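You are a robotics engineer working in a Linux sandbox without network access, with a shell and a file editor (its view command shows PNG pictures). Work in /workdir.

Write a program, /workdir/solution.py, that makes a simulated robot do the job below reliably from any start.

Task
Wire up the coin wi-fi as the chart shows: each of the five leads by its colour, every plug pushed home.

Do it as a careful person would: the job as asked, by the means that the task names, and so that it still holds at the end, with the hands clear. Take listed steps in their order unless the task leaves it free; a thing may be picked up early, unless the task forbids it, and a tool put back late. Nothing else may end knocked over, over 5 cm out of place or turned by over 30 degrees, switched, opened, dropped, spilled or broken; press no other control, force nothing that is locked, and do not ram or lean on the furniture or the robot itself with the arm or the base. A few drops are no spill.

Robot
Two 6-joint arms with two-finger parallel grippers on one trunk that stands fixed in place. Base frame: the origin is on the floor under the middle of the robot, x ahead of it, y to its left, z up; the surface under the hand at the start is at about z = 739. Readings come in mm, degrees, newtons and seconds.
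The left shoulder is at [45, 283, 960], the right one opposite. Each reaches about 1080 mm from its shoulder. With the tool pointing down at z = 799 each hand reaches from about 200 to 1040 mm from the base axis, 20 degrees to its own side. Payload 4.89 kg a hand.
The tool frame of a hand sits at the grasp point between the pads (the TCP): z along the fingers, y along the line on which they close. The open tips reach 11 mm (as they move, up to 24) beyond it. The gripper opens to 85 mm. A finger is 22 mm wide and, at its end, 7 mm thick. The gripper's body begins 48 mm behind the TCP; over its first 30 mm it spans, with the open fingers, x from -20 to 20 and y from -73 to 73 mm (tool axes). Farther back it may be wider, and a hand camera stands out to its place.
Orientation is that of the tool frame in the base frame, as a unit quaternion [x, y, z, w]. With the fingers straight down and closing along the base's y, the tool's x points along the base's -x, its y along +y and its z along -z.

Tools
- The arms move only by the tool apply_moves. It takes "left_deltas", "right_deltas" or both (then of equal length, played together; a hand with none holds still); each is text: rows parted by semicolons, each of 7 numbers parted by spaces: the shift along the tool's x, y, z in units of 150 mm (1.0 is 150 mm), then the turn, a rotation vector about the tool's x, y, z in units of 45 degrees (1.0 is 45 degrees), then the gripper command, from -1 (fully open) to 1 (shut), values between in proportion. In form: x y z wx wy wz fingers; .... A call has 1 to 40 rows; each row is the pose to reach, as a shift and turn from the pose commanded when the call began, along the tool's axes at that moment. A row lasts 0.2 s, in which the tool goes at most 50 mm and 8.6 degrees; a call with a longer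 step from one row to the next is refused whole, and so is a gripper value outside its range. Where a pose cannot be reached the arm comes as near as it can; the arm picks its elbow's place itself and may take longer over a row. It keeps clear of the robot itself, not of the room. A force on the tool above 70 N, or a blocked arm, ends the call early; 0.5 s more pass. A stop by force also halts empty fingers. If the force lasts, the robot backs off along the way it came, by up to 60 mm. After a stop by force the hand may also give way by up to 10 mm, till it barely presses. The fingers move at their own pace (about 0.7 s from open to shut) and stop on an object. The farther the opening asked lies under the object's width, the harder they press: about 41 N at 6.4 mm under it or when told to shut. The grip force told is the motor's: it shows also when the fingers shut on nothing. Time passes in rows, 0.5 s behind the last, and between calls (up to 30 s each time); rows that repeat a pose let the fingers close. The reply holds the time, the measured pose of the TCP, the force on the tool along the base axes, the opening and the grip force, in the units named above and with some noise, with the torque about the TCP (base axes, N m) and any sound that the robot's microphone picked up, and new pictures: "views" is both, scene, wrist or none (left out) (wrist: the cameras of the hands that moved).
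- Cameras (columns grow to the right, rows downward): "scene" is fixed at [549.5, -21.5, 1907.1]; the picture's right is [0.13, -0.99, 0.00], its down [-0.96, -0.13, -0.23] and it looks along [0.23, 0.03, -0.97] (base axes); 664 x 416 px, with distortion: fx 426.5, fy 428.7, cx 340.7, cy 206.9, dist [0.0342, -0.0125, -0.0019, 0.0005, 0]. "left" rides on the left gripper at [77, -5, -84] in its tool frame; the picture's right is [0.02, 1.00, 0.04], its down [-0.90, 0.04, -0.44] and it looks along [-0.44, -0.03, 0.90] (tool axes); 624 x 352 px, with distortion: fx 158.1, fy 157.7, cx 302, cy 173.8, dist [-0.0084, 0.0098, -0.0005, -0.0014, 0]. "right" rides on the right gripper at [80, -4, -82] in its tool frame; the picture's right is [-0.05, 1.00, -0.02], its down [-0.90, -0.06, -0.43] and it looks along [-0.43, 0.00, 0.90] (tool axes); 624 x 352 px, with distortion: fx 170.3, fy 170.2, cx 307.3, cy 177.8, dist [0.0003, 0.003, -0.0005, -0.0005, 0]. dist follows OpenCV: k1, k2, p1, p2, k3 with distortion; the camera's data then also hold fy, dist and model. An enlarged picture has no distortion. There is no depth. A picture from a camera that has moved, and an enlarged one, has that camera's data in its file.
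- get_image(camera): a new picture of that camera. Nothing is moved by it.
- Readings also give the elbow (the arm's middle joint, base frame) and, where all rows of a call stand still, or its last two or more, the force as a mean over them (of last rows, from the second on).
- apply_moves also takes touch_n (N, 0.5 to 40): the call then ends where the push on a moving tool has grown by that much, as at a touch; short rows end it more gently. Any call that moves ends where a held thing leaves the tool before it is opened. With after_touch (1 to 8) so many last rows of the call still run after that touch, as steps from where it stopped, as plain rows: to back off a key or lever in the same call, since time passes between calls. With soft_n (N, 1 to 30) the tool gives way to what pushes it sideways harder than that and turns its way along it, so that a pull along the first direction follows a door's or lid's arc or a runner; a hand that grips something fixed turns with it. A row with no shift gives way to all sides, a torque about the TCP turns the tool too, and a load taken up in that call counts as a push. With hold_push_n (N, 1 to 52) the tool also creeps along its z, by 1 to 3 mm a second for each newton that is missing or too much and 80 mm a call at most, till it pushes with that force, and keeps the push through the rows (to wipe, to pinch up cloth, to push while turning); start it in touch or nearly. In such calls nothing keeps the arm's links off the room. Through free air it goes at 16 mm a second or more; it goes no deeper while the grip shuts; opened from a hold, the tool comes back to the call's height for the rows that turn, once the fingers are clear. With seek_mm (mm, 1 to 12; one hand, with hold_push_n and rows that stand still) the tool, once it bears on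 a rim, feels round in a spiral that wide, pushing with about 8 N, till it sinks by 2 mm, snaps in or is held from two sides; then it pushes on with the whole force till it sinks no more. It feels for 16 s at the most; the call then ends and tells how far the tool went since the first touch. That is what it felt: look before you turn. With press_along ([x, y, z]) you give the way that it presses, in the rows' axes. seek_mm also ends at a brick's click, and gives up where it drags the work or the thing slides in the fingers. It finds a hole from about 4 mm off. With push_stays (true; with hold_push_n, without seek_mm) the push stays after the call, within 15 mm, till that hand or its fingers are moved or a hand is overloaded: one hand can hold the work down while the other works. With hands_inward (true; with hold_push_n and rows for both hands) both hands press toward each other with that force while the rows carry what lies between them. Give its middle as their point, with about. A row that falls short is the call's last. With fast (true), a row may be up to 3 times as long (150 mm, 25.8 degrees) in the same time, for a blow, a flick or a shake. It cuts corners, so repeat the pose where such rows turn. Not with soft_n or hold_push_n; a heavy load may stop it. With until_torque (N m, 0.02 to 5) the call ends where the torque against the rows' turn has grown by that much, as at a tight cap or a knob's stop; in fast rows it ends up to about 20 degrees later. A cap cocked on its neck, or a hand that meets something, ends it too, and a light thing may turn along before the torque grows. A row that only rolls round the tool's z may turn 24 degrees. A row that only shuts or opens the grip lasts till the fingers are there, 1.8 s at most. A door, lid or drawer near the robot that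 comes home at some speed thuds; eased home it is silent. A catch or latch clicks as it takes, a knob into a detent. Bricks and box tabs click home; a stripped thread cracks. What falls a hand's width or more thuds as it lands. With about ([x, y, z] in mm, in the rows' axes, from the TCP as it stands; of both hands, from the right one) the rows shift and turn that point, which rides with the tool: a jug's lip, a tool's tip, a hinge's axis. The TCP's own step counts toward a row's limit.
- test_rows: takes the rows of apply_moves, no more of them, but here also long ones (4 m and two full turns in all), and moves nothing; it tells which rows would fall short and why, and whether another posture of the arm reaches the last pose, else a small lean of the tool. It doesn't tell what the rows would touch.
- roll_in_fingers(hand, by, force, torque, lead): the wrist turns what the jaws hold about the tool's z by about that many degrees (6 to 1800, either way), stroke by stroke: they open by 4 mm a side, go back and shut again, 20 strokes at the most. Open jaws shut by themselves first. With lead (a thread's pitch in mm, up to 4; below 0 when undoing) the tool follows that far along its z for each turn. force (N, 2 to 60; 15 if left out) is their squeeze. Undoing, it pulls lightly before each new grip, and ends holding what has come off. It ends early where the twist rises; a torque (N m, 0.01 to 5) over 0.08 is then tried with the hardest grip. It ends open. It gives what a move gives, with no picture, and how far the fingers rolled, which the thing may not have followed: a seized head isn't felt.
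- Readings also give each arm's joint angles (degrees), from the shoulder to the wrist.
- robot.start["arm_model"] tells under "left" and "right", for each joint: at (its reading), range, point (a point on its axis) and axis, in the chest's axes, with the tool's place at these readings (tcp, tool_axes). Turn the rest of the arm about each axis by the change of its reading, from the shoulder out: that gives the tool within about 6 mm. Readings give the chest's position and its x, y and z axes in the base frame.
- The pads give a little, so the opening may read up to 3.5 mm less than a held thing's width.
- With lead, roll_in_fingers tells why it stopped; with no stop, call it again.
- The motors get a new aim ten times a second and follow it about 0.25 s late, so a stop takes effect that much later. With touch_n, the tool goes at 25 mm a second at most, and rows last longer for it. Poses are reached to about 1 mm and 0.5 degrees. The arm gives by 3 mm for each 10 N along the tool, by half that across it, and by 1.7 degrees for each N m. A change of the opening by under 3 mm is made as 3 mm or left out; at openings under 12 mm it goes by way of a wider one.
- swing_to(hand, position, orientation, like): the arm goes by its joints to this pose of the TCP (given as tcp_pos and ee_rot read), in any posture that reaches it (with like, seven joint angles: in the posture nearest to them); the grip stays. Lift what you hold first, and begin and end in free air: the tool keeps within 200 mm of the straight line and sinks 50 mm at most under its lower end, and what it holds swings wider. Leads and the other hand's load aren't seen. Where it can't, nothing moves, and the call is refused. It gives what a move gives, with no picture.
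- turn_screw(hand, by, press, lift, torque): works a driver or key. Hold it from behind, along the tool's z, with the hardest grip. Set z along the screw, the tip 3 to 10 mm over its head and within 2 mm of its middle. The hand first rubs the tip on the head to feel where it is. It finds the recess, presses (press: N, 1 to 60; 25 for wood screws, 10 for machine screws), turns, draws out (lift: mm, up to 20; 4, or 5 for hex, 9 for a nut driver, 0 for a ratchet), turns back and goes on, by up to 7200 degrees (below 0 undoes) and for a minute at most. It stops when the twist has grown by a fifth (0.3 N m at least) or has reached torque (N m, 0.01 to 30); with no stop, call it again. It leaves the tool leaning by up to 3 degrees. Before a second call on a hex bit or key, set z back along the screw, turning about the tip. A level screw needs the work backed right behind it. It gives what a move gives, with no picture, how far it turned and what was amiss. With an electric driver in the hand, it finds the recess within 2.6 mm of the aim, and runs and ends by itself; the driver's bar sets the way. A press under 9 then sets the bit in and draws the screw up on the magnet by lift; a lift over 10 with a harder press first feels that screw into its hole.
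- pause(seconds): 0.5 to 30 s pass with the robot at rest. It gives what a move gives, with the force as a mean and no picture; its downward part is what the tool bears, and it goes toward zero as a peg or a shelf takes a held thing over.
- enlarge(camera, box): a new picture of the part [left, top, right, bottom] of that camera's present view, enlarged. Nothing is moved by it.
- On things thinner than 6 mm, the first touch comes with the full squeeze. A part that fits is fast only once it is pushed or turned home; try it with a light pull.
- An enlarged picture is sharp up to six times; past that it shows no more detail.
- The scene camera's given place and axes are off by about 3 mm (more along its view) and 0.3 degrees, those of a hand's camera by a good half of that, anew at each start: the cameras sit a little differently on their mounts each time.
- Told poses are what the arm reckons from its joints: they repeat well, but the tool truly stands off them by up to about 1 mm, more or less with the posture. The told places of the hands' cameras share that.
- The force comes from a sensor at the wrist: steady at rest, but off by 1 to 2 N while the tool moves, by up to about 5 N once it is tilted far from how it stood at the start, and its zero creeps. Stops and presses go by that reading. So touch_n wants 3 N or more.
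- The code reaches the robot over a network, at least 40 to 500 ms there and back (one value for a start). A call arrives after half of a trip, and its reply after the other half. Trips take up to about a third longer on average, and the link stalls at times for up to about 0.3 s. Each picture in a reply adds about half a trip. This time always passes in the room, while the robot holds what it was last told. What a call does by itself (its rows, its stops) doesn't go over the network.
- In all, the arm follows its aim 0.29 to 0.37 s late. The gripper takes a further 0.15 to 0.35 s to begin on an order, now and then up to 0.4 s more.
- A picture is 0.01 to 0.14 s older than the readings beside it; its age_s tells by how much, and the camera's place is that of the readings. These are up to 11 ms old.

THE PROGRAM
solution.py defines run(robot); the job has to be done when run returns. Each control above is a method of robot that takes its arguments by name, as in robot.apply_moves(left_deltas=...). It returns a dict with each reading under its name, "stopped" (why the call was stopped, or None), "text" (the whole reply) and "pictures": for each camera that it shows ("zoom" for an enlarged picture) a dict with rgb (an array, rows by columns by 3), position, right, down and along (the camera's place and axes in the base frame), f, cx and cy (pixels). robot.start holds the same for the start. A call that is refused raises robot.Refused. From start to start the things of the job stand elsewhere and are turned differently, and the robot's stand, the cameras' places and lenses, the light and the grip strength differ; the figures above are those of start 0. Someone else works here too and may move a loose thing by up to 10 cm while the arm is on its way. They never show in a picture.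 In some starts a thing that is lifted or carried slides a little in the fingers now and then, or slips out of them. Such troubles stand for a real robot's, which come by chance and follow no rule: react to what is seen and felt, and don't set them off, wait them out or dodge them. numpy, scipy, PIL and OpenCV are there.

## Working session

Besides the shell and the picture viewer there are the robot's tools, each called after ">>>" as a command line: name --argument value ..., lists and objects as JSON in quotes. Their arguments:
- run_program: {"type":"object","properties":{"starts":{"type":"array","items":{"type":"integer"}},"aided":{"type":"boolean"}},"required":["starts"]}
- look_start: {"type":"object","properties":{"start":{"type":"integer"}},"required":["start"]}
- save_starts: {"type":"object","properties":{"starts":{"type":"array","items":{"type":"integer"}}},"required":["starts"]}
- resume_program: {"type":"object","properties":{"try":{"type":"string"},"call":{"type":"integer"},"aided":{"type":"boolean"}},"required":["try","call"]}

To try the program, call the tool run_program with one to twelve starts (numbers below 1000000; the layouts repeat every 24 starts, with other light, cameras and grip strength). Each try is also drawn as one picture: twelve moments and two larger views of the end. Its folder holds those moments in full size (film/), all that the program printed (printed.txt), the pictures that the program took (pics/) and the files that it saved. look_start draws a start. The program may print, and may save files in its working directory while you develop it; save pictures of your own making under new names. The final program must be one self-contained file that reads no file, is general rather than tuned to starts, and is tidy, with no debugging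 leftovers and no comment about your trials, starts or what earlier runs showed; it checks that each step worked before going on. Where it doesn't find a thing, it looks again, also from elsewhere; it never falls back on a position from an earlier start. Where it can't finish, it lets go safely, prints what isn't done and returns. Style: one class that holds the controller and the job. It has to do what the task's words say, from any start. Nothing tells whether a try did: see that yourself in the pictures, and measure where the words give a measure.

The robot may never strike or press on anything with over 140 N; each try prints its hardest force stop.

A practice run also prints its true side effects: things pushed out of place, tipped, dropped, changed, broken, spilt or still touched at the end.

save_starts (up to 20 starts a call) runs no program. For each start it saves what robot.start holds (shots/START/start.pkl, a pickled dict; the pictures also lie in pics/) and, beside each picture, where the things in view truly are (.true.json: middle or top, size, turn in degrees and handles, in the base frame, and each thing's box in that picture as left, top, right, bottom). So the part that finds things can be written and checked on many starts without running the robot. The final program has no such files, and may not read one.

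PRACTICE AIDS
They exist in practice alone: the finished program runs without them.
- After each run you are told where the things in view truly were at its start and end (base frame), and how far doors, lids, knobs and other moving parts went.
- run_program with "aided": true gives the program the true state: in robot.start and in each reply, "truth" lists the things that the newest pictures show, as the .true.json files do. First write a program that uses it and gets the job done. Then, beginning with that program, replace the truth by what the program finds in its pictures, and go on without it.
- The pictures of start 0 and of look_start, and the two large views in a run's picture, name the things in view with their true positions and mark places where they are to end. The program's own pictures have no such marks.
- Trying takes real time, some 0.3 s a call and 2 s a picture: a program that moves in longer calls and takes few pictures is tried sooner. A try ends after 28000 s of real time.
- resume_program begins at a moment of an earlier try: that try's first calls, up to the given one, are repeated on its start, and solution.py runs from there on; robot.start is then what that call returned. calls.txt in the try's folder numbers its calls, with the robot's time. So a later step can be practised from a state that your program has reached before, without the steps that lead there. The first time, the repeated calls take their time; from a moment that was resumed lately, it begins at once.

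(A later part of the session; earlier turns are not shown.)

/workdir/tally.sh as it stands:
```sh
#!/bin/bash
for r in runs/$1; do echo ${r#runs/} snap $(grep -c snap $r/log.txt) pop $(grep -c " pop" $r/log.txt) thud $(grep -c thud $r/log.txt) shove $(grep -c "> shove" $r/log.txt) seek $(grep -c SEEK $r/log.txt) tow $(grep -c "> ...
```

>>> run_program --starts '[208,209,210,211,212,213,214,215,216,218]' --aided true

```text
start 208: the program ran to its end; ended at 2417 s after 1106 calls; force stops 0; side effects: none; picture: runs/029_start208/film.png
truly, at the start (base frame, mm): red lead middle [623.0, 114.0, 738.0]; red plug middle [673.0, 211.0, 740.0], turned -55.0 degrees; red plug middle [723.0, 156.0, 740.0], turned -34.0 degrees; yellow lead middle [673.0, 118.0, 737.0]; yellow plug middle [753.0, 202.0, 740.0], turned -70.0 degrees; yellow plug middle [788.0, 108.0, 740.0], turned -70.0 degrees; black lead middle [751.0, -76.0, 737.0]; black plug middle [837.0, -35.0, 740.0], turned -97.0 degrees; black plug middle [863.0, -85.0, 740.0], turned -62.0 degrees; orange lead middle [736.0, 22.0, 738.0]; orange plug middle [854.0, -4.0, 740.0], turned -131.0 degrees; orange plug middle [789.0, -58.0, 740.0], turned -107.0 degrees; green lead middle [837.0, -428.0, 737.0]; green plug middle [861.0, -306.0, 740.0], turned -26.0 degrees; green plug middle [896.0, -365.0, 740.0], turned -4.0 degrees
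truly, at the end (base frame, mm): red lead middle [735.0, 187.0, 768.0]; red plug middle [840.0, 136.0, 779.0], turned -81.0 degrees; red plug middle [817.0, 269.0, 780.0], turned -80.0 degrees; yellow lead middle [775.0, 80.0, 764.0]; yellow plug middle [827.0, 220.0, 779.0], turned -80.0 degrees; yellow plug middle [872.0, -36.0, 779.0], turned -81.0 degrees; black lead middle [772.0, -17.0, 756.0]; black plug middle [849.0, 86.0, 778.0], turned -79.0 degrees; black plug middle [879.0, -86.0, 779.0], turned -81.0 degrees; orange lead middle [802.0, -100.0, 766.0]; orange plug middle [858.0, 37.0, 779.0], turned -80.0 degrees; orange plug middle [902.0, -214.0, 779.0], turned -81.0 degrees; green lead middle [804.0, -223.0, 760.0]; green plug middle [912.0, -263.0, 779.0], turned 100.0 degrees; green plug middle [889.0, -135.0, 779.0], turned -79.0 degrees
plugged 10 setbacks 12

start 209: the program ran to its end; ended at 1391 s after 621 calls; force stops 0; side effects: none; picture: runs/029_start209/film.png
truly, at the start (base frame, mm): red lead middle [742.0, 348.0, 740.0]; red plug middle [841.0, 388.0, 744.0], turned -124.0 degrees; red plug middle [821.0, 230.0, 744.0], turned -120.0 degrees; yellow lead middle [764.0, 163.0, 740.0]; yellow plug middle [867.0, 191.0, 744.0], turned -81.0 degrees; yellow plug middle [862.0, 96.0, 744.0], turned -117.0 degrees; black lead middle [696.0, -1.0, 740.0]; black plug middle [752.0, 105.0, 744.0], turned -55.0 degrees; black plug middle [823.0, -33.0, 744.0], turned -90.0 degrees; orange lead middle [702.0, -143.0, 740.0]; orange plug middle [833.0, -117.0, 744.0], turned -95.0 degrees; orange plug middle [765.0, -217.0, 744.0], turned -98.0 degrees; green lead middle [651.0, -351.0, 740.0]; green plug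 middle [733.0, -309.0, 744.0], turned -103.0 degrees; green plug middle [766.0, -352.0, 744.0], turned -65.0 degrees
truly, at the end (base frame, mm): red lead middle [801.0, 193.0, 789.0]; red plug middle [886.0, 119.0, 782.0], turned -95.0 degrees; red plug middle [896.0, 253.0, 782.0], turned -108.0 degrees; yellow lead middle [806.0, 83.0, 766.0]; yellow plug middle [894.0, 202.0, 782.0], turned -93.0 degrees; yellow plug middle [874.0, -56.0, 783.0], turned -97.0 degrees; black lead middle [784.0, -11.0, 758.0]; black plug middle [882.0, 68.0, 782.0], turned -94.0 degrees; black plug middle [869.0, -106.0, 783.0], turned -95.0 degrees; orange lead middle [793.0, -101.0, 764.0]; orange plug middle [879.0, 18.0, 782.0], turned -94.0 degrees; orange plug middle [859.0, -236.0, 783.0], turned -95.0 degrees; green lead middle [763.0, -215.0, 761.0]; green plug middle [867.0, -156.0, 783.0], turned -94.0 degrees; green plug middle [857.0, -286.0, 783.0], turned -94.0 degrees
plugged 10 setbacks 2

start 210: the program ran to its end; ended at 1432 s after 581 calls; force stops 0; side effects: none; picture: runs/029_start210/film.png
truly, at the start (base frame, mm): red lead middle [815.0, 36.0, 742.0]; red plug middle [951.0, 30.0, 745.0], turned -105.0 degrees; red plug middle [859.0, -37.0, 745.0], turned -92.0 degrees; yellow lead middle [622.0, -178.0, 742.0]; yellow plug middle [732.0, -159.0, 745.0], turned -105.0 degrees; yellow plug middle [714.0, -251.0, 745.0], turned -105.0 degrees; black lead middle [684.0, -334.0, 742.0]; black plug middle [814.0, -290.0, 745.0], turned -89.0 degrees; black plug middle [730.0, -455.0, 745.0], turned -137.0 degrees; orange lead middle [607.0, -453.0, 743.0]; orange plug middle [687.0, -375.0, 746.0], turned -88.0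 degrees; orange plug middle [723.0, -530.0, 745.0], turned -97.0 degrees; green lead middle [538.0, -410.0, 743.0]; green plug middle [665.0, -440.0, 746.0], turned -125.0 degrees; green plug middle [551.0, -529.0, 745.0], turned -146.0 degrees
truly, at the end (base frame, mm): red lead middle [776.0, -81.0, 763.0]; red plug middle [886.0, -43.0, 784.0], turned -104.0 degrees; red plug middle [853.0, -174.0, 784.0], turned -104.0 degrees; yellow lead middle [769.0, -199.0, 766.0]; yellow plug middle [876.0, -92.0, 784.0], turned -104.0 degrees; yellow plug middle [813.0, -343.0, 784.0], turned -106.0 degrees; black lead middle [730.0, -288.0, 761.0]; black plug middle [841.0, -222.0, 784.0], turned -104.0 degrees; black plug middle [799.0, -392.0, 784.0], turned -104.0 degrees; orange lead middle [726.0, -373.0, 769.0]; orange plug middle [829.0, -271.0, 784.0], turned -104.0 degrees; orange plug middle [768.0, -518.0, 784.0], turned -105.0 degrees; green lead middle [677.0, -481.0, 763.0]; green plug middle [789.0, -441.0, 784.0], turned -104.0 degrees; green plug middle [758.0, -567.0, 784.0], turned -104.0 degrees
plugged 10 setbacks 0

start 211: the program ran to its end; ended at 1198 s after 571 calls; force stops 0; side effects: none; picture: runs/029_start211/film.png
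truly, at the start (base frame, mm): red lead middle [655.0, 333.0, 748.0]; red plug middle [767.0, 395.0, 751.0], turned -72.0 degrees; red plug middle [742.0, 280.0, 751.0], turned -79.0 degrees; yellow lead middle [708.0, 178.0, 748.0]; yellow plug middle [822.0, 156.0, 751.0], turned -140.0 degrees; yellow plug middle [714.0, 42.0, 751.0], turned -170.0 degrees; black lead middle [687.0, 62.0, 748.0]; black plug middle [810.0, 99.0, 751.0], turned -94.0 degrees; black plug middle [766.0, 6.0, 751.0], turned -86.0 degrees; orange lead middle [719.0, -104.0, 748.0]; orange plug middle [808.0, -57.0, 751.0], turned -96.0 degrees; orange plug middle [831.0, -124.0, 751.0], turned -73.0 degrees; green lead middle [701.0, -235.0, 748.0]; green plug middle [789.0, -228.0, 751.0], turned -131.0 degrees; green plug middle [809.0, -290.0, 751.0], turned -99.0 degrees
truly, at the end (base frame, mm): red lead middle [774.0, 243.0, 768.0]; red plug middle [872.0, 306.0, 790.0], turned -91.0 degrees; red plug middle [870.0, 171.0, 790.0], turned -91.0 degrees; yellow lead middle [793.0, 126.0, 777.0]; yellow plug middle [873.0, 256.0, 790.0], turned -90.0 degrees; yellow plug middle [871.0, -4.0, 789.0], turned -92.0 degrees; black lead middle [777.0, 32.0, 767.0]; black plug middle [871.0, 121.0, 790.0], turned -91.0 degrees; black plug middle [869.0, -54.0, 789.0], turned -91.0 degrees; orange lead middle [793.0, -56.0, 771.0]; orange plug middle [870.0, 70.0, 790.0], turned -89.0 degrees; orange plug middle [868.0, -184.0, 790.0], turned -91.0 degrees; green lead middle [787.0, -187.0, 773.0]; green plug middle [870.0, -234.0, 790.0], turned -90.0 degrees; green plug middle [871.0, -104.0, 790.0], turned -90.0 degrees
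plugged 10 setbacks 0

start 212: the program ran to its end; ended at 1551 s after 605 calls; force stops 0; side effects: none; picture: runs/029_start212/film.png
truly, at the start (base frame, mm): red lead middle [643.0, 310.0, 741.0]; red plug middle [730.0, 325.0, 744.0], turned -120.0 degrees; red plug middle [750.0, 243.0, 744.0], turned -104.0 degrees; yellow lead middle [645.0, 80.0, 741.0]; yellow plug middle [757.0, 124.0, 744.0], turned -118.0 degrees; yellow plug middle [731.0, 9.0, 744.0], turned -82.0 degrees; black lead middle [720.0, -109.0, 741.0]; black plug middle [798.0, -62.0, 744.0], turned -91.0 degrees; black plug middle [842.0, -125.0, 744.0], turned -80.0 degrees; orange lead middle [741.0, -128.0, 744.0]; orange plug middle [830.0, -53.0, 745.0], turned -94.0 degrees; orange plug middle [850.0, -170.0, 744.0], turned -72.0 degrees; green lead middle [805.0, -382.0, 741.0]; green plug middle [850.0, -273.0, 744.0], turned -53.0 degrees; green plug middle [935.0, -383.0, 744.0], turned -71.0 degrees
truly, at the end (base frame, mm): red lead middle [750.0, 167.0, 761.0]; red plug middle [836.0, 248.0, 783.0], turned -82.0 degrees; red plug middle [856.0, 114.0, 783.0], turned -82.0 degrees; yellow lead middle [787.0, 59.0, 770.0]; yellow plug middle [846.0, 198.0, 783.0], turned -82.0 degrees; yellow plug middle [883.0, -59.0, 783.0], turned -82.0 degrees; black lead middle [785.0, -38.0, 760.0]; black plug middle [863.0, 65.0, 783.0], turned -82.0 degrees; black plug middle [889.0, -108.0, 783.0], turned -82.0 degrees; orange lead middle [812.0, -123.0, 767.0]; orange plug middle [871.0, 15.0, 783.0], turned -81.0 degrees; orange plug middle [908.0, -237.0, 783.0], turned -82.0 degrees; green lead middle [809.0, -237.0, 762.0]; green plug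 middle [898.0, -158.0, 783.0], turned -81.0 degrees; green plug middle [917.0, -287.0, 783.0], turned -82.0 degrees
plugged 10 setbacks 0

start 213: the program ran to its end; ended at 1331 s after 596 calls; force stops 0; side effects: none; picture: runs/029_start213/film.png
truly, at the start (base frame, mm): red lead middle [652.0, 228.0, 745.0]; red plug middle [722.0, 311.0, 748.0], turned -77.0 degrees; red plug middle [778.0, 186.0, 748.0], turned -90.0 degrees; yellow lead middle [634.0, 56.0, 747.0]; yellow plug middle [689.0, 164.0, 748.0], turned -57.0 degrees; yellow plug middle [756.0, 53.0, 749.0], turned -63.0 degrees; black lead middle [728.0, 52.0, 747.0]; black plug middle [808.0, 139.0, 748.0], turned -110.0 degrees; black plug middle [822.0, -42.0, 748.0], turned -140.0 degrees; orange lead middle [690.0, -156.0, 746.0]; orange plug middle [794.0, -75.0, 748.0], turned -78.0 degrees; orange plug middle [783.0, -232.0, 748.0], turned -86.0 degrees; green lead middle [690.0, -271.0, 745.0]; green plug middle [801.0, -194.0, 748.0], turned -80.0 degrees; green plug middle [781.0, -328.0, 748.0], turned -77.0 degrees
truly, at the end (base frame, mm): red lead middle [795.0, 193.0, 769.0]; red plug middle [888.0, 286.0, 787.0], turned -96.0 degrees; red plug middle [872.0, 152.0, 787.0], turned -96.0 degrees; yellow lead middle [795.0, 122.0, 775.0]; yellow plug middle [884.0, 236.0, 787.0], turned -97.0 degrees; yellow plug middle [853.0, -22.0, 787.0], turned -97.0 degrees; black lead middle [765.0, 9.0, 765.0]; black plug middle [866.0, 103.0, 787.0], turned -97.0 degrees; black plug middle [845.0, -71.0, 787.0], turned -97.0 degrees; orange lead middle [768.0, -64.0, 770.0]; orange plug middle [860.0, 53.0, 787.0], turned -97.0 degrees; orange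 plug middle [829.0, -200.0, 787.0], turned -98.0 degrees; green lead middle [734.0, -173.0, 765.0]; green plug middle [841.0, -121.0, 787.0], turned -97.0 degrees; green plug middle [825.0, -250.0, 787.0], turned -97.0 degrees
plugged 10 setbacks 0

start 214: the program ran to its end; ended at 2195 s after 872 calls; force stops 0; side effects: none; picture: runs/029_start214/film.png
truly, at the start (base frame, mm): red lead middle [559.0, 142.0, 725.0]; red plug middle [663.0, 164.0, 737.0], turned -124.0 degrees; red plug middle [641.0, 51.0, 737.0], turned -111.0 degrees; yellow lead middle [749.0, 128.0, 734.0]; yellow plug middle [852.0, 112.0, 737.0], turned -119.0 degrees; yellow plug middle [838.0, 67.0, 737.0], turned -113.0 degrees; black lead middle [722.0, -166.0, 735.0]; black plug middle [772.0, -52.0, 737.0], turned -54.0 degrees; black plug middle [852.0, -206.0, 737.0], turned -89.0 degrees; orange lead middle [720.0, -202.0, 734.0]; orange plug middle [799.0, -120.0, 737.0], turned -86.0 degrees; orange plug middle [834.0, -293.0, 737.0], turned -114.0 degrees; green lead middle [838.0, -486.0, 734.0]; green plug middle [861.0, -365.0, 737.0], turned -38.0 degrees; green plug middle [966.0, -468.0, 737.0], turned -60.0 degrees
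truly, at the end (base frame, mm): red lead middle [785.0, 122.0, 758.0]; red plug middle [871.0, 63.0, 776.0], turned -85.0 degrees; red plug middle [860.0, 197.0, 776.0], turned -85.0 degrees; yellow lead middle [807.0, 14.0, 764.0]; yellow plug middle [866.0, 147.0, 776.0], turned -85.0 degrees; yellow plug middle [888.0, -111.0, 776.0], turned -85.0 degrees; black lead middle [792.0, -88.0, 754.0]; black plug middle [876.0, 13.0, 776.0], turned -85.0 degrees; black plug middle [891.0, -161.0, 775.0], turned -85.0 degrees; orange lead middle [818.0, -170.0, 752.0]; orange plug middle [880.0, -37.0, 776.0], turned -85.0 degrees; orange plug middle [902.0, -291.0, 776.0], turned -86.0 degrees; green lead middle [804.0, -285.0, 755.0]; green plug middle [897.0, -211.0, 776.0], turned -85.0 degrees; green plug middle [908.0, -340.0, 776.0], turned -85.0 degrees
plugged 10 setbacks 2

start 215: the program ran to its end; ended at 1741 s after 740 calls; force stops 0; side effects: none; picture: runs/029_start215/film.png
truly, at the start (base frame, mm): red lead middle [637.0, 355.0, 745.0]; red plug middle [717.0, 296.0, 748.0], turned -159.0 degrees; red plug middle [688.0, 262.0, 748.0], turned -126.0 degrees; yellow lead middle [678.0, 175.0, 745.0]; yellow plug middle [801.0, 213.0, 748.0], turned -94.0 degrees; yellow plug middle [758.0, 103.0, 748.0], turned -96.0 degrees; black lead middle [747.0, 73.0, 746.0]; black plug middle [829.0, 61.0, 748.0], turned -151.0 degrees; black plug middle [827.0, -28.0, 748.0], turned -127.0 degrees; orange lead middle [735.0, -149.0, 745.0]; orange plug middle [802.0, -63.0, 748.0], turned -75.0 degrees; orange plug middle [864.0, -194.0, 748.0], turned -94.0 degrees; green lead middle [696.0, -346.0, 745.0]; green plug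 middle [723.0, -225.0, 748.0], turned -40.0 degrees; green plug middle [805.0, -314.0, 748.0], turned -30.0 degrees
truly, at the end (base frame, mm): red lead middle [772.0, 190.0, 776.0]; red plug middle [867.0, 127.0, 787.0], turned -87.0 degrees; red plug middle [858.0, 262.0, 787.0], turned -85.0 degrees; yellow lead middle [794.0, 80.0, 768.0]; yellow plug middle [863.0, 212.0, 787.0], turned -85.0 degrees; yellow plug middle [881.0, -47.0, 787.0], turned -88.0 degrees; black lead middle [784.0, -19.0, 764.0]; black plug middle [871.0, 77.0, 786.0], turned -85.0 degrees; black plug middle [883.0, -97.0, 787.0], turned -87.0 degrees; orange lead middle [806.0, -102.0, 761.0]; orange plug middle [874.0, 26.0, 786.0], turned -83.0 degrees; orange plug middle [891.0, -226.0, 786.0], turned -89.0 degrees; green lead middle [820.0, -243.0, 768.0]; green plug middle [897.0, -277.0, 787.0], turned -86.0 degrees; green plug middle [888.0, -148.0, 787.0], turned -84.0 degrees
plugged 10 setbacks 3

start 216: the program ran to its end; ended at 1573 s after 659 calls; force stops 0; side effects: none; picture: runs/029_start216/film.png
truly, at the start (base frame, mm): red lead middle [671.0, 235.0, 742.0]; red plug middle [778.0, 286.0, 745.0], turned -77.0 degrees; red plug middle [764.0, 219.0, 745.0], turned -69.0 degrees; yellow lead middle [720.0, 74.0, 742.0]; yellow plug middle [812.0, 86.0, 745.0], turned -95.0 degrees; yellow plug middle [832.0, 50.0, 745.0], turned -86.0 degrees; black lead middle [683.0, -108.0, 745.0]; black plug middle [760.0, -29.0, 745.0], turned -55.0 degrees; black plug middle [776.0, -95.0, 746.0], turned -55.0 degrees; orange lead middle [655.0, -193.0, 744.0]; orange plug middle [765.0, -162.0, 746.0], turned -99.0 degrees; orange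 plug middle [748.0, -258.0, 745.0], turned -101.0 degrees; green lead middle [665.0, -290.0, 743.0]; green plug middle [776.0, -339.0, 745.0], turned -137.0 degrees; green plug middle [696.0, -392.0, 745.0], turned -129.0 degrees
truly, at the end (base frame, mm): red lead middle [789.0, 143.0, 761.0]; red plug middle [894.0, 197.0, 783.0], turned -98.0 degrees; red plug middle [876.0, 63.0, 784.0], turned -98.0 degrees; yellow lead middle [793.0, 29.0, 773.0]; yellow plug middle [889.0, 147.0, 784.0], turned -97.0 degrees; yellow plug middle [855.0, -110.0, 784.0], turned -98.0 degrees; black lead middle [769.0, -59.0, 763.0]; black plug middle [870.0, 14.0, 784.0], turned -98.0 degrees; black plug middle [846.0, -160.0, 784.0], turned -98.0 degrees; orange lead middle [774.0, -154.0, 762.0]; orange plug middle [863.0, -36.0, 783.0], turned -96.0 degrees; orange plug middle [829.0, -288.0, 784.0], turned -98.0 degrees; green lead middle [736.0, -270.0, 761.0]; green plug middle [841.0, -209.0, 784.0], turned -98.0 degrees; green plug middle [824.0, -338.0, 784.0], turned -98.0 degrees
plugged 10 setbacks 1

start 218: the program ran to its end; ended at 1130 s after 547 calls; force stops 0; side effects: none; picture: runs/029_start218/film.png
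truly, at the start (base frame, mm): red lead middle [708.0, 379.0, 737.0]; red plug middle [830.0, 404.0, 740.0], turned -99.0 degrees; red plug middle [779.0, 291.0, 740.0], turned -112.0 degrees; yellow lead middle [625.0, 188.0, 737.0]; yellow plug middle [739.0, 220.0, 740.0], turned -106.0 degrees; yellow plug middle [708.0, 95.0, 740.0], turned -117.0 degrees; black lead middle [698.0, 14.0, 737.0]; black plug middle [808.0, 35.0, 740.0], turned -100.0 degrees; black plug middle [791.0, -33.0, 740.0], turned -93.0 degrees; orange lead middle [701.0, -161.0, 737.0]; orange plug middle [791.0, -155.0, 740.0], turned -126.0 degrees; orange plug middle [803.0, -217.0, 740.0], turned -113.0 degrees; green lead middle [689.0, -259.0, 738.0]; green plug middle [752.0, -166.0, 740.0], turned -68.0 degrees; green plug middle [812.0, -264.0, 740.0], turned -57.0 degrees
truly, at the end (base frame, mm): red lead middle [752.0, 205.0, 757.0]; red plug middle [849.0, 271.0, 778.0], turned -90.0 degrees; red plug middle [849.0, 136.0, 779.0], turned -89.0 degrees; yellow lead middle [772.0, 90.0, 767.0]; yellow plug middle [851.0, 221.0, 779.0], turned -89.0 degrees; yellow plug middle [852.0, -39.0, 779.0], turned -90.0 degrees; black lead middle [758.0, -1.0, 754.0]; black plug middle [850.0, 86.0, 779.0], turned -89.0 degrees; black plug middle [851.0, -89.0, 778.0], turned -90.0 degrees; orange lead middle [776.0, -95.0, 760.0]; orange plug middle [850.0, 35.0, 778.0], turned -88.0 degrees; orange plug middle [852.0, -219.0, 778.0], turned -90.0 degrees; green lead middle [760.0, -184.0, 756.0]; green plug middle [853.0, -139.0, 779.0], turned -90.0 degrees; green plug middle [854.0, -269.0, 779.0], turned -90.0 degrees
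plugged 10 setbacks 0
```

```bash
cd /workdir; ./tally.sh '029*'
```

```text
029_start208 snap 10 pop 0 thud 0 shove 0 seek 0 tow 19 putdown 0 press 0 plugged 10 setbacks 12
029_start209 snap 10 pop 0 thud 0 shove 0 seek 1 tow 4 putdown 1 press 0 plugged 10 setbacks 2
029_start210 snap 10 pop 0 thud 0 shove 0 seek 0 tow 4 putdown 0 press 0 plugged 10 setbacks 0
029_start211 snap 10 pop 0 thud 0 shove 1 seek 0 tow 3 putdown 0 press 0 plugged 10 setbacks 0
029_start212 snap 10 pop 0 thud 0 shove 0 seek 0 tow 5 putdown 0 press 1 plugged 10 setbacks 0
029_start213 snap 10 pop 0 thud 0 shove 0 seek 0 tow 5 putdown 0 press 0 plugged 10 setbacks 0
029_start214 snap 10 pop 0 thud 0 shove 0 seek 0 tow 16 putdown 0 press 0 plugged 10 setbacks 2
029_start215 snap 10 pop 0 thud 0 shove 0 seek 0 tow 11 putdown 0 press 0 plugged 10 setbacks 3
029_start216 snap 10 pop 0 thud 0 shove 0 seek 0 tow 7 putdown 0 press 0 plugged 10 setbacks 1
029_start218 snap 10 pop 0 thud 0 shove 0 seek 0 tow 3 putdown 0 press 0 plugged 10 setbacks 0
```

```bash
cd /workdir && cat build.py && grep -n "range(40)" job.py && wc -l vis.py job.py dev.py && sed -n 1,200p vis.py
```

```text
import sys
s=open('/workdir/vis.py').read()+'\n\n'+open('/workdir/job.py').read()
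open('/workdir/full.py','w').write(s)
if 'final' not in sys.argv: s+=open('/workdir/dev.py').read()
open('/workdir/solution.py','w').write(s)
697:        for _ in range(40):
  432 vis.py
  729 job.py
   84 dev.py
 1245 total
"""Wires up the coin wi-fi: finds the row of units and the loose plugs, and pushes each plug home in its socket.

Lengths are in mm and angles in degrees. Places are told in the row's frame: its origin is on the table top under
the timer's middle socket, x points into the units and y along them to the left.
"""
from types import SimpleNamespace as Record

import cv2
import numpy as np
from numpy.lib.stride_tricks import sliding_window_view
from scipy.optimize import least_squares, minimize
from scipy.spatial.transform import Rotation

# Each unit's extent along the row, its depth and its height.
UNITS = {
    "modem": (270, 400, 100, 85),
    "power": (100, 250, 110, 89),
    "timer": (-80, 80, 90, 168),
    "aerial": (-210, -100, 100, 85),
}
# The wiring chart. A socket is named by its place along the row.
CHART = {
    "red": (360, 225),  # modem 9V to power 9V
    "orange": (125, -130),  # power 12V to aerial 12V
    "yellow": (310, 50),  # modem LAN to timer WAN
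    "green": (-50, -180),  # timer LAN to aerial LAN
    "black": (175, 0),  # power 5V to timer 5V
}
COLOURS = tuple(CHART)
SOCKETS = {place: colour for colour, places in CHART.items() for place in places}
SOCKET_Z = 45.0

BARREL = Record(width=12.0, length=28.5, nose=9.5, flat=False)
LAN = Record(width=15.0, length=28.0, nose=12.5, flat=True)
KIND = {"red": BARREL, "orange": BARREL, "yellow": LAN, "green": LAN, "black": BARREL}
SLEEVE = 10.5  # length of the stiff sleeve behind a plug's body
CORD = 335.0

# The rough looks of the coloured leads; the tints are then learnt in the light at hand.
CHROMA = np.array([[1.15, 0.75], [0.62, 1.3], [0.24, 1.5], [-0.65, 0.28]])
TINTS = np.array([0.08, 0.42, 0.72])

TOP = (-285, 100, -480, 640)  # the part of the table top that is searched: from x to x, from y to y
ROUGH_TOP_Z = 740.0  # in the base frame; it only starts the search for the row
FINGER = 24.3  # how far nearly shut fingers reach beyond the TCP
SIDE = {"left": 1, "right": -1}
OTHER = {"left": "right", "right": "left"}
AHEAD, LEFT, UP = np.eye(3)


def unit_of(socket):
    return next(name for name, (y0, y1, _, _) in UNITS.items() if y0 < socket < y1)


def turn(yaw=0.0, pitch=0.0, roll=0.0):
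    """Axes of a thing that points along x, turned left by yaw, raised by pitch and rolled (degrees)."""
    return Rotation.from_euler("ZYX", [yaw, -pitch, roll], degrees=True).as_matrix()


def ramp(value, zero, one):
    return np.clip((value - zero) / (one - zero), 0, 1)


def grid(*axes):
    return np.stack(np.meshgrid(*axes, indexing="ij"), -1).astype(float)


def make_view(picture, origin=(0, 0, 0), axes=np.eye(3)):
    """A picture with its camera, told in the frame that has this origin and these axes."""
    return Record(
        rgb=picture["rgb"],
        eye=(picture["position"] - np.asarray(origin)) @ axes,
        axes=axes.T @ np.c_[picture["right"], picture["down"], picture["along"]],
        f=np.array([picture["f"], picture.get("fy", picture["f"])]),
        centre=np.array([picture["cx"], picture["cy"]]),
        dist=picture.get("dist"),
        rows=len(picture["rgb"]),
    )


def project(view, points):
    local = (np.asarray(points, float) - view.eye) @ view.axes
    xy = local[..., :2] / np.maximum(local[..., 2:], 1.0)
    if view.dist is not None:
        r2 = np.minimum((xy * xy).sum(-1, keepdims=True), 4.0)
        xy = xy * (1 + view.dist[0] * r2 + view.dist[1] * r2 * r2)
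    return xy * view.f + view.centre


def on_level(view, pixels, z):
    """Where the rays through these pixels meet the level z."""
    xy = (np.asarray(pixels, float) - view.centre) / view.f
    ray = np.concatenate([xy, np.ones_like(xy[..., :1])], -1) @ view.axes.T
    return view.eye + ray * (z - view.eye[2]) / np.minimum(ray[..., 2:], -1e-3)


def sample(image, pixels, outside=0.0):
    """Bilinear values of a float image at pixels[..., 2]."""
    at = pixels.astype(np.float32)
    at = at if at.ndim == 3 else at.reshape(1, -1, 2)
    values = cv2.remap(image, at, None, cv2.INTER_LINEAR, borderValue=(outside,) * 4)
    return values.reshape(pixels.shape[:-1] + image.shape[2:])


def fill_hull(image, pixels, value):
    hull = cv2.convexHull(np.clip(pixels.reshape(-1, 2), -2e4, 2e4).round().astype(np.int32))
    cv2.fillConvexPoly(image, hull, value)


def find_row(view, table_z):
    """Place and yaw of the row of units in an overview, and how well they match (0 to 1)."""
    rgb = cv2.GaussianBlur(view.rgb.astype(np.float32), (0, 0), 0.8) + 4
    r, g, b = np.moveaxis(rgb, 2, 0)
    peak = rgb.max(2)
    light = rgb.mean(2) / np.percentile(rgb.mean(2), 97)
    plain = ramp(rgb.min(2) / peak, 0.64, 0.79)
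    looks = {
        "modem": plain * ramp(light, 0.55, 0.8),
        "power": ramp(light, 0.42, 0.25),
        "timer": ramp((b - r) / peak, 0.3, 0.55) * ramp((b - g) / peak, 0, 0.1) * ramp(peak, 45, 75),
        "aerial": plain * ramp(abs(light - 0.5), 0.3, 0.1),
    }
    shapes = []
    for name, (y0, y1, depth, height) in UNITS.items():
        along = np.linspace(y0 + 4, y1 - 4, 12)
        top = grid(np.linspace(4, depth - 4, 8), along, [height]).reshape(-1, 3)
        around = np.r_[grid([depth + 5], along, [height]), grid([-8], along, [0])].reshape(-1, 3)
        shapes.append((looks[name].astype(np.float32), top, around, 0.4 if name == "timer" else 0.2))

    def misfit(pose):
        axes, origin = turn(pose[2]), np.r_[pose[:2], table_z]
        return -sum(weight * (sample(look, project(view, top @ axes.T + origin)).mean()
                              - 0.5 * sample(look, project(view, around @ axes.T + origin)).mean())
                    for look, top, around, weight in shapes)

    blue = cv2.morphologyEx((looks["timer"] > 0.5).astype(np.uint8), cv2.MORPH_OPEN, np.ones((3, 3)))
    _, _, stats, middles = cv2.connectedComponentsWithStats(blue)
    guesses = [np.r_[(on_level(view, middle, table_z + 140) - back * turn(yaw)[:, 0])[:2], yaw]
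               for middle, area in zip(middles[1:], stats[1:, 4]) if area > 300
               for yaw in range(-60, 61, 6) for back in (10, 30, 50)]
    steps = np.r_[np.zeros((1, 3)), np.diag([10, 10, 3])]
    fits = [minimize(misfit, guess, method="Nelder-Mead",
                     options={"initial_simplex": guess + steps, "xatol": 0.1, "fatol": 1e-4})
            for guess in sorted(guesses, key=misfit)[:3]]
    best = min(fits, key=lambda fit: fit.fun, default=None)
    return (None, 0.0) if best is None else (best.x, -best.fun)


def find_sockets(view):
    """(y, pixel) of the empty sockets that the view shows, searched round where they should be."""
    step, reach = 0.25, 24
    grey = view.rgb.astype(np.float32).max(2)
    y, z = np.moveaxis(grid(*[np.arange(-9, 9.1, step)] * 2), 2, 0)
    found = []
    for colour, places in CHART.items():
        out = np.maximum(abs(y) - 6.4, abs(z) - 4.5) if KIND[colour].flat else np.hypot(y, z) - 3.2
        hole, rim = ramp(out, 0.2, -0.2), ramp(abs(out - 0.3), 0.55, 0.15)
        for place in places:
            dark_face = unit_of(place) == "power"
            pattern = cv2.GaussianBlur((rim if dark_face else -hole).astype(np.float32), (0, 0), 1.0)
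            span = np.arange(-reach, reach, step)
            face = grid([0], place + span, SOCKET_Z + span)[0]
            patch = sample(grey, project(view, face), -1.0)
            match = cv2.matchTemplate(patch, pattern, cv2.TM_CCOEFF_NORMED)
            half = len(pattern) // 2
            match[cv2.erode(patch, np.ones(pattern.shape))[half:-half, half:-half] < 0] = 0
            _, score, _, (column, row) = cv2.minMaxLoc(match)
            if score > (0.6 if dark_face else 0.8):
                found.append((place, project(view, face[row + half, column + half])))
    return found


def chroma(rgb):
    log = np.log(rgb + 6)
    return np.stack([log[..., 0] - log[..., 1], (log[..., 0] + log[..., 1]) / 2 - log[..., 2]], -1)


def tint_of(rgb):
    """About 0 for red, 1 for pure yellow and more for green."""
    return (rgb[..., 1] - rgb[..., 2]) / np.maximum(rgb[..., 0] - rgb[..., 2], 1e-3)


def bearing(offset):
    return np.degrees(np.arctan2(offset[..., 0], offset[..., 1]))


def seated(socket):
    """Points on the plug that sits in this socket."""
    return grid(np.arange(-39, 0, 6), [socket - 7, socket + 7], [SOCKET_Z - 6, SOCKET_Z + 6]).reshape(-1, 3)


def free_top(view, plugged):
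    """Where the view shows the top, hidden neither by the units, their plugs nor the fingers."""
    spot = on_level(view, grid(*map(np.arange, view.rgb.shape[:2]))[..., ::-1], 0.0)
    top = ((spot[..., 0] > TOP[0]) & (spot[..., 0] < TOP[1])
           & (spot[..., 1] > TOP[2]) & (spot[..., 1] < TOP[3])).astype(np.uint8)
    for y0, y1, depth, height in UNITS.values():
        fill_hull(top, project(view, np.r_[grid([-2, depth + 5], [y0 - 4, y1 + 4], [0, height + 3]),
                                           grid([8, depth + 5], [y0 - 12, y1 + 12], [0, 1])]), 0)
    for socket in plugged:
```

```bash
cd /workdir && sed -n 200,432p vis.py
```

```text
    for socket in plugged:
        fill_hull(top, project(view, grid([-38, 0], [socket - 10, socket + 10], [SOCKET_Z - 6, SOCKET_Z + 6])), 0)
    top[max(view.rows, 0):] = 0
    return top > 0


def read_colours(view, plugged):
    """Adds how each pixel differs from the wood round it, the tint of the most vivid pixels near it, and
    whether it has the pale lemon colour of yellow plastic in a sheen."""
    height, width = view.rgb.shape[:2]
    view.top = free_top(view, plugged)
    view.scale = np.linalg.norm(on_level(view, [width / 2, height / 2], 0.0) - view.eye) / view.f[0]
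    rgb = cv2.GaussianBlur(view.rgb.astype(np.float32), (0, 0), 0.7)
    wood = np.median(rgb[view.top] if view.top.any() else rgb.reshape(-1, 3), 0)
    shrink = min(1.0, view.scale / 3)
    small = cv2.resize(np.where(view.top[..., None], rgb, wood), None, fx=shrink, fy=shrink,
                       interpolation=cv2.INTER_AREA)
    around = cv2.medianBlur(small.round().astype(np.uint8), 21).astype(np.float32)
    around = cv2.resize(cv2.GaussianBlur(around, (0, 0), 1.5), (width, height))
    view.wood = chroma(wood)
    view.offset = chroma(rgb) - chroma(around)
    view.light = rgb.max(2) / (around.max(2) + 1)
    view.vivid = (np.linalg.norm(view.offset, axis=2) * ramp(view.light, 0.2, 0.35)
                  * ramp(abs(bearing(view.offset)), 150, 135))
    weight = (view.vivid ** 4 + 1e-9).astype(np.float32)[..., None]
    pure = cv2.GaussianBlur(np.concatenate([rgb * weight, weight], 2), (0, 0), max(0.6 / view.scale, 0.9))
    pure = pure[..., :3] / pure[..., 3:]
    view.tint, view.clipped = tint_of(pure), ramp(pure[..., 0], 240, 252)
    view.lemon = (ramp(tint_of(rgb) - np.maximum(tint_of(around), 0.74), 0.1, 0.18) * ramp(tint_of(rgb), 1.3, 1.15)
                  * ramp(chroma(rgb)[..., 1], 0.3, 0.42) * ramp(rgb[..., 1] / (around[..., 1] + 1), 1.08, 1.2))
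    return view


def learn_tints(views):
    """The tints of the red, the orange and the yellow lead, from views that together show all three."""
    values = np.concatenate([view.tint[view.top & (view.vivid > 0.4) & (view.light > 0.6) & (view.tint < 1.1)]
                             for view in views])
    shifts = np.arange(-0.2, 0.21, 0.01)
    counts = np.array([[(abs(values - tint - shift) < 0.06).sum() for tint in TINTS] for shift in shifts])
    tints = TINTS + shifts[np.argmax(np.log(counts + 20).sum(1) - abs(shifts))]
    return np.array([np.percentile(np.r_[values[abs(values - tint) < 0.14], tint], 35) for tint in tints])


def disc(view, radius):
    return cv2.getStructuringElement(cv2.MORPH_ELLIPSE, (2 * int(0.5 + radius / view.scale) + 1,) * 2)


def segment(view, tints):
    """Adds view.leads: for each colour, how surely each pixel of the free top shows that lead (0 to 1)."""
    named = np.interp(view.tint, [*tints, 2.2], [0, 1, 2, 3]) - 0.25 * view.clipped
    glare = ramp(view.light, 1.05, 1.25)
    leads = []
    for k, (usual, least) in enumerate(zip(bearing(CHROMA - view.wood), (0.3, 0.19, 0.18, 0.36))):
        off_hue = abs(bearing(view.offset) - usual) - 30 * ramp(view.light, 0.95, 1.05)
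        like = (np.rint(named) == k) * ramp(off_hue, 50, 35)
        vivid = view.vivid[view.top & (like > 0.5) & (view.vivid > 1.3 * least)]
        half = np.clip(0.5 * np.percentile(vivid, 60), least, 0.42) if len(vivid) > 30 else 0.4
        leads.append((ramp(view.vivid * (1 + glare) / half, 0.65, 1.35) * like).astype(np.float32))
    leads[2] = np.maximum(leads[2], view.lemon * (1 - cv2.dilate(leads[1], disc(view, 2.5))))
    shine = (view.light > 1.0) * (1 - sum(leads))
    leads = [np.maximum(lead, shine * cv2.morphologyEx(lead, cv2.MORPH_CLOSE, disc(view, 2.5))) for lead in leads]
    greyer, rest = -(view.offset @ view.wood) / (view.wood @ view.wood), ramp(sum(leads), 1, 0)
    core = (ramp(view.light, 0.7, 0.55) * ramp(greyer, 0.2, 0.45) * rest).astype(np.float32)
    leads.append(cv2.dilate(core, disc(view, 1.3)) * ramp(view.light, 0.78, 0.58) * rest)
    view.leads = [(mask * view.top).astype(np.float32) for mask in leads]
    return view


def plan_of(views, x0, x1, y0, y1, step):
    """The leads as seen from above, each cell taken from the view that has it nearest its middle."""
    cells = grid(np.arange(x0, x1, step), np.arange(y0, y1, step), [6.0])[:, :, 0]
    leads = np.zeros((len(COLOURS),) + cells.shape[:2], np.float32)
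    best = np.zeros(cells.shape[:2])
    for view in views:
        pixels = project(view, cells)
        inside = np.minimum(pixels, np.array(view.rgb.shape[1::-1]) - 1 - pixels).min(2)
        take = (inside > best) & (sample(view.top.astype(np.float32), pixels) > 0.5)
        best[take] = inside[take]
        for layer, mask in zip(leads, view.leads):
            layer[take] = sample(mask, pixels)[take]
    return Record(cells=cells, step=step, leads=leads, seen=best > 0)


def find_plugs(plan, colour):
    """Lying plugs of this colour in a plan, best first. A plug's place is the middle of its body's front."""
    kind, own = KIND[colour], plan.leads[COLOURS.index(colour)]
    others = np.minimum(plan.leads.sum(0) - own, 1)
    bare = 1 - np.minimum(own + others, 1)
    dense = cv2.GaussianBlur(own, (0, 0), 4 / plan.step)
    cells = np.nonzero(dense > max(0.2, np.sort(dense, None)[-1500]))
    half, yaws = int(38 / plan.step), np.arange(-180, 180, 7.5)
    span = grid(*[np.arange(-half, half + 1) * plan.step] * 2).reshape(-1, 2)
    a, b = np.transpose([span @ turn(yaw)[:2, :2] for yaw in yaws], (2, 1, 0))
    out = np.maximum(abs(a) - kind.length / 2, abs(b) - kind.width / 2)
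    end = kind.length / 2 + (kind.nose if colour == "black" else 4)
    body, tail, side, ahead = [(part / part.sum(0)).astype(np.float32) for part in (
        ramp(out, 0.5, -1.0), (a < -kind.length / 2) & (a > -kind.length / 2 - 20) & (abs(b) < 2.4),
        (out > 3) & (out < 8) & (abs(b) > 7), (a > end) & (a < end + 10) & (abs(b) < 8))]
    own, others, bare = [sliding_window_view(np.pad(layer, half), (2 * half + 1,) * 2)[cells].reshape(-1, len(span))
                         for layer in (own, others, bare)]
    score = (own @ (0.7 * body + 0.3 * tail - 0.5 * side - 0.9 * ahead) - bare @ (0.5 * body + 0.1 * tail)
             + others @ (0.3 * body + 0.1 * tail) * ramp(own @ body, 0.25, 0.5))
    plugs, middles = [], plan.cells[cells]
    while len(plugs) < 4 and score.max(initial=0) > 0.25:
        cell, k = np.unravel_index(score.argmax(), score.shape)
        axes = turn(yaws[k])
        plugs.append(Record(colour=colour, place=middles[cell] + axes[:, 0] * kind.length / 2, yaw=yaws[k],
                            score=score[cell, k]))
        local = (middles - middles[cell]) @ axes
        score[(abs(local[:, 0] + 5) < kind.length + 5) & (abs(local[:, 1]) < kind.width - 1)] = 0
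    return plugs


def mark_noses(plan, plugs):
    """Adds the plugs' grey noses to their leads in the plan."""
    for plug in plugs:
        kind, local = KIND[plug.colour], (plan.cells - plug.place) @ turn(plug.yaw)
        nose = (local[..., 0] > 0) & (local[..., 0] < kind.nose) & (abs(local[..., 1]) < (6.5 if kind.flat else 3.5))
        if plug.score > 0.6:
            plan.leads[COLOURS.index("black")][nose] = 0
            plan.leads[COLOURS.index(plug.colour)][nose] = 1


def plug_parts(kind):
    """Corners of the two convex coloured parts, the body and the cord's sleeve, in the plug's axes."""
    ring = np.array([[0, np.cos(t), np.sin(t)] for t in np.arange(16) * np.pi / 8])
    core = np.sign(ring.round(3)) * [0, kind.width / 2 - 1.8, 4.2] if kind.flat else ring * 4.2
    rounding = ((0.0, 0.1), (0.55, 1.25), (1.8, 1.8)) if kind.flat else ((0.0, 0.4), (0.4, 1.4), (1.4, 1.8))
    body = [core + ring * radius - AHEAD * x for depth, radius in rounding for x in (depth, kind.length - depth)]
    return np.concatenate(body), np.r_[ring * 3.8 - AHEAD * kind.length, ring * 2.9 - AHEAD * (kind.length + SLEEVE)]


def outside_of(corners, pixels):
    """About how far (px) each pixel lies outside the convex hull of the corners; negative inside."""
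    hull = corners[cv2.convexHull(corners.astype(np.float32), returnPoints=False)[:, 0]]
    edge = np.roll(hull, -1, 0) - hull
    normal = np.c_[edge[:, 1], -edge[:, 0]] / (np.linalg.norm(edge, axis=1, keepdims=True) + 1e-9)
    return (pixels @ normal.T - (hull * normal).sum(1)).max(-1)


def fit_lying(view, guess):
    """Fits the outline of a plug that lies on the top to a close view."""
    kind, own = KIND[guess.colour], view.leads[COLOURS.index(guess.colour)]
    parts = plug_parts(kind)
    trust = (view.top * (1 - 0.8 * np.clip(sum(view.leads) - own, 0, 1))).astype(np.float32)

    def outlines(change):
        return [project(view, part @ turn(guess.yaw + change[2]).T + guess.place + [*change[:2], 0]) for part in parts]

    def outside(change, pixels):
        return np.minimum(*[outside_of(outline, pixels) for outline in outlines(change)]) * view.scale

    change = np.zeros(3)
    for soft, band in ((1.5, 5.0), (0.6, 2.5)):
        corners = np.concatenate(outlines(change))
        low, high = corners.min(0) - band / view.scale, corners.max(0) + band / view.scale
        pixels = grid(np.arange(low[0], high[0]), np.arange(low[1], high[1])).reshape(-1, 2)
        pixels = pixels[abs(outside(change, pixels)) < band]
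        shown, weight = sample(own, pixels), sample(trust, pixels)
        change = least_squares(lambda c: weight * (0.5 - 0.5 * np.tanh(outside(c, pixels) / soft) - shown),
                               change, x_scale=[1, 1, 3], max_nfev=25, ftol=1e-4).x
    return Record(colour=guess.colour, place=guess.place + [*change[:2], 0], yaw=guess.yaw + change[2],
                  score=guess.score)


def fit_held(view, colour, held):
    """Fits the held plug's outline, in a view told in the tool frame, starting from how it was held before.
    A hold is the plug's front in the tool frame and the tool's tilt that makes the plug level."""
    kind = KIND[colour]
    rgb = cv2.GaussianBlur(view.rgb.astype(np.float32), (0, 0), 0.8)
    wood = np.median(rgb[:len(rgb) // 5].reshape(-1, 3), 0)
    if colour == "black":
        own = ramp(np.log((rgb[..., :2].sum(2) + 6) / wood[:2].sum()), -0.1, -1.2)
    else:
        hue = np.radians(bearing(CHROMA[COLOURS.index(colour)] - chroma(wood)))
        offset = chroma(rgb) - chroma(wood)
        own = ramp(offset @ [np.sin(hue), np.cos(hue)] - 0.5 * abs(offset @ [np.cos(hue), -np.sin(hue)]), 0.1, 0.7)
    border = 400
    own = cv2.copyMakeBorder(own.astype(np.float32), *[border] * 4, cv2.BORDER_REPLICATE)
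    body, sleeve = plug_parts(kind)
    cord = np.r_[sleeve[16:] * [1, 0.8, 0.8], sleeve[16:] * [1, 1.2, 1.2] - 6 * AHEAD]
    pads = grid([3 - kind.length, -4], [-12, 12], [-3, 3]).reshape(-1, 3)
    pivot, tilt = held.front - 18 * tool_axes(0, held.tilt)[0], held.tilt
    for turns, reach in ((np.arange(-27, 28, 3.0), 7.0), (np.arange(-3, 3.1, 0.75), 1.0)):
        scale = (pivot - view.eye) @ view.axes[:, 2] / view.f[0]
        margin, tried = int(reach / scale), []
        for level in tilt + turns:
            outlines = [project(view, (part + 18 * AHEAD) @ tool_axes(0, level) + pivot)
                        for part in (body, sleeve, cord, pads)]
            corners = np.concatenate(outlines[:2]).astype(int)
            low, high = corners.min(0) - 8, corners.max(0) + 8
            pixels = grid(np.arange(low[1], high[1]), np.arange(low[0], high[0]))[..., ::-1]
            out = [outside_of(outline, pixels) * scale for outline in outlines]
            edge = np.minimum(out[0], out[1])
            pattern = (-edge * np.exp(-0.5 * (edge / 0.35) ** 2) * ramp(out[2], 0, 0.4)
                       * np.where(out[3] > 0, 1, 0 if colour == "black" else 0.25))
            inner, outer = np.maximum(pattern, 0), np.maximum(-pattern, 0)
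            first, last = low + border - margin, high + border + margin
            match = cv2.matchTemplate(own[first[1]:last[1], first[0]:last[0]],
                                      (inner / inner.sum() - outer / outer.sum()).astype(np.float32), cv2.TM_CCORR)
            away = grid(*[np.arange(-margin, margin + 1) * scale] * 2) / [8, 5]
            _, score, _, at = cv2.minMaxLoc(match * np.exp(-0.5 * (away ** 2).sum(2)))
            tried.append((score * (1 - 0.006 * abs(level - held.tilt)), level, np.subtract(at, margin) * scale))
        score, tilt, shift = max(tried, key=lambda each: each[0])
        sight = (pivot - view.eye) / np.linalg.norm(pivot - view.eye)
        shift = view.axes[:, :2] @ shift
        pivot = pivot + shift - sight * (shift @ sight)
    # The outline reads the tilt a little low and not sharply, so it is blended with the grasp's.
    tilt += 1.8 - np.clip((tilt + 1.3 - held.tilt) / 2, -1.5, 1.5)
    return Record(front=pivot + 18 * tool_axes(0, tilt)[0], tilt=tilt, score=score)


def read_plan(plan, layer, points):
    """Values of one of a plan's layers at points[..., 3] of the top."""
    return sample(layer, ((points - plan.cells[0, 0]) / plan.step)[..., 1::-1])


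def trace_cord(plan, plug, length):
    """(point, yaw toward the plug) every 5 mm along the cord behind a plug, as far as the plan shows it."""
    own = cv2.GaussianBlur(plan.leads[COLOURS.index(plug.colour)], (0, 0), 1.2 / plan.step)
    yaw = plug.yaw
    point = plug.place - turn(yaw)[:, 0] * (KIND[plug.colour].length + SLEEVE)
    bends, ahead, path = np.arange(-40, 41, 4), np.array([5, 8, 11, 15, 20]), []
    while len(path) * 5 < length:
        angles = np.radians(yaw + bends)
        back = -np.c_[np.cos(angles), np.sin(angles), 0 * angles]
        fit = read_plan(plan, own, point + back[:, None] * ahead[:, None]) @ (1 / ahead) / (1 / ahead).sum()
        best = np.argmax(fit - 0.002 * abs(bends))
        if fit[best] < 0.1:
            break
        yaw, point = yaw + bends[best], point + 5 * back[best]
        path.append((point, yaw))
    return path
```

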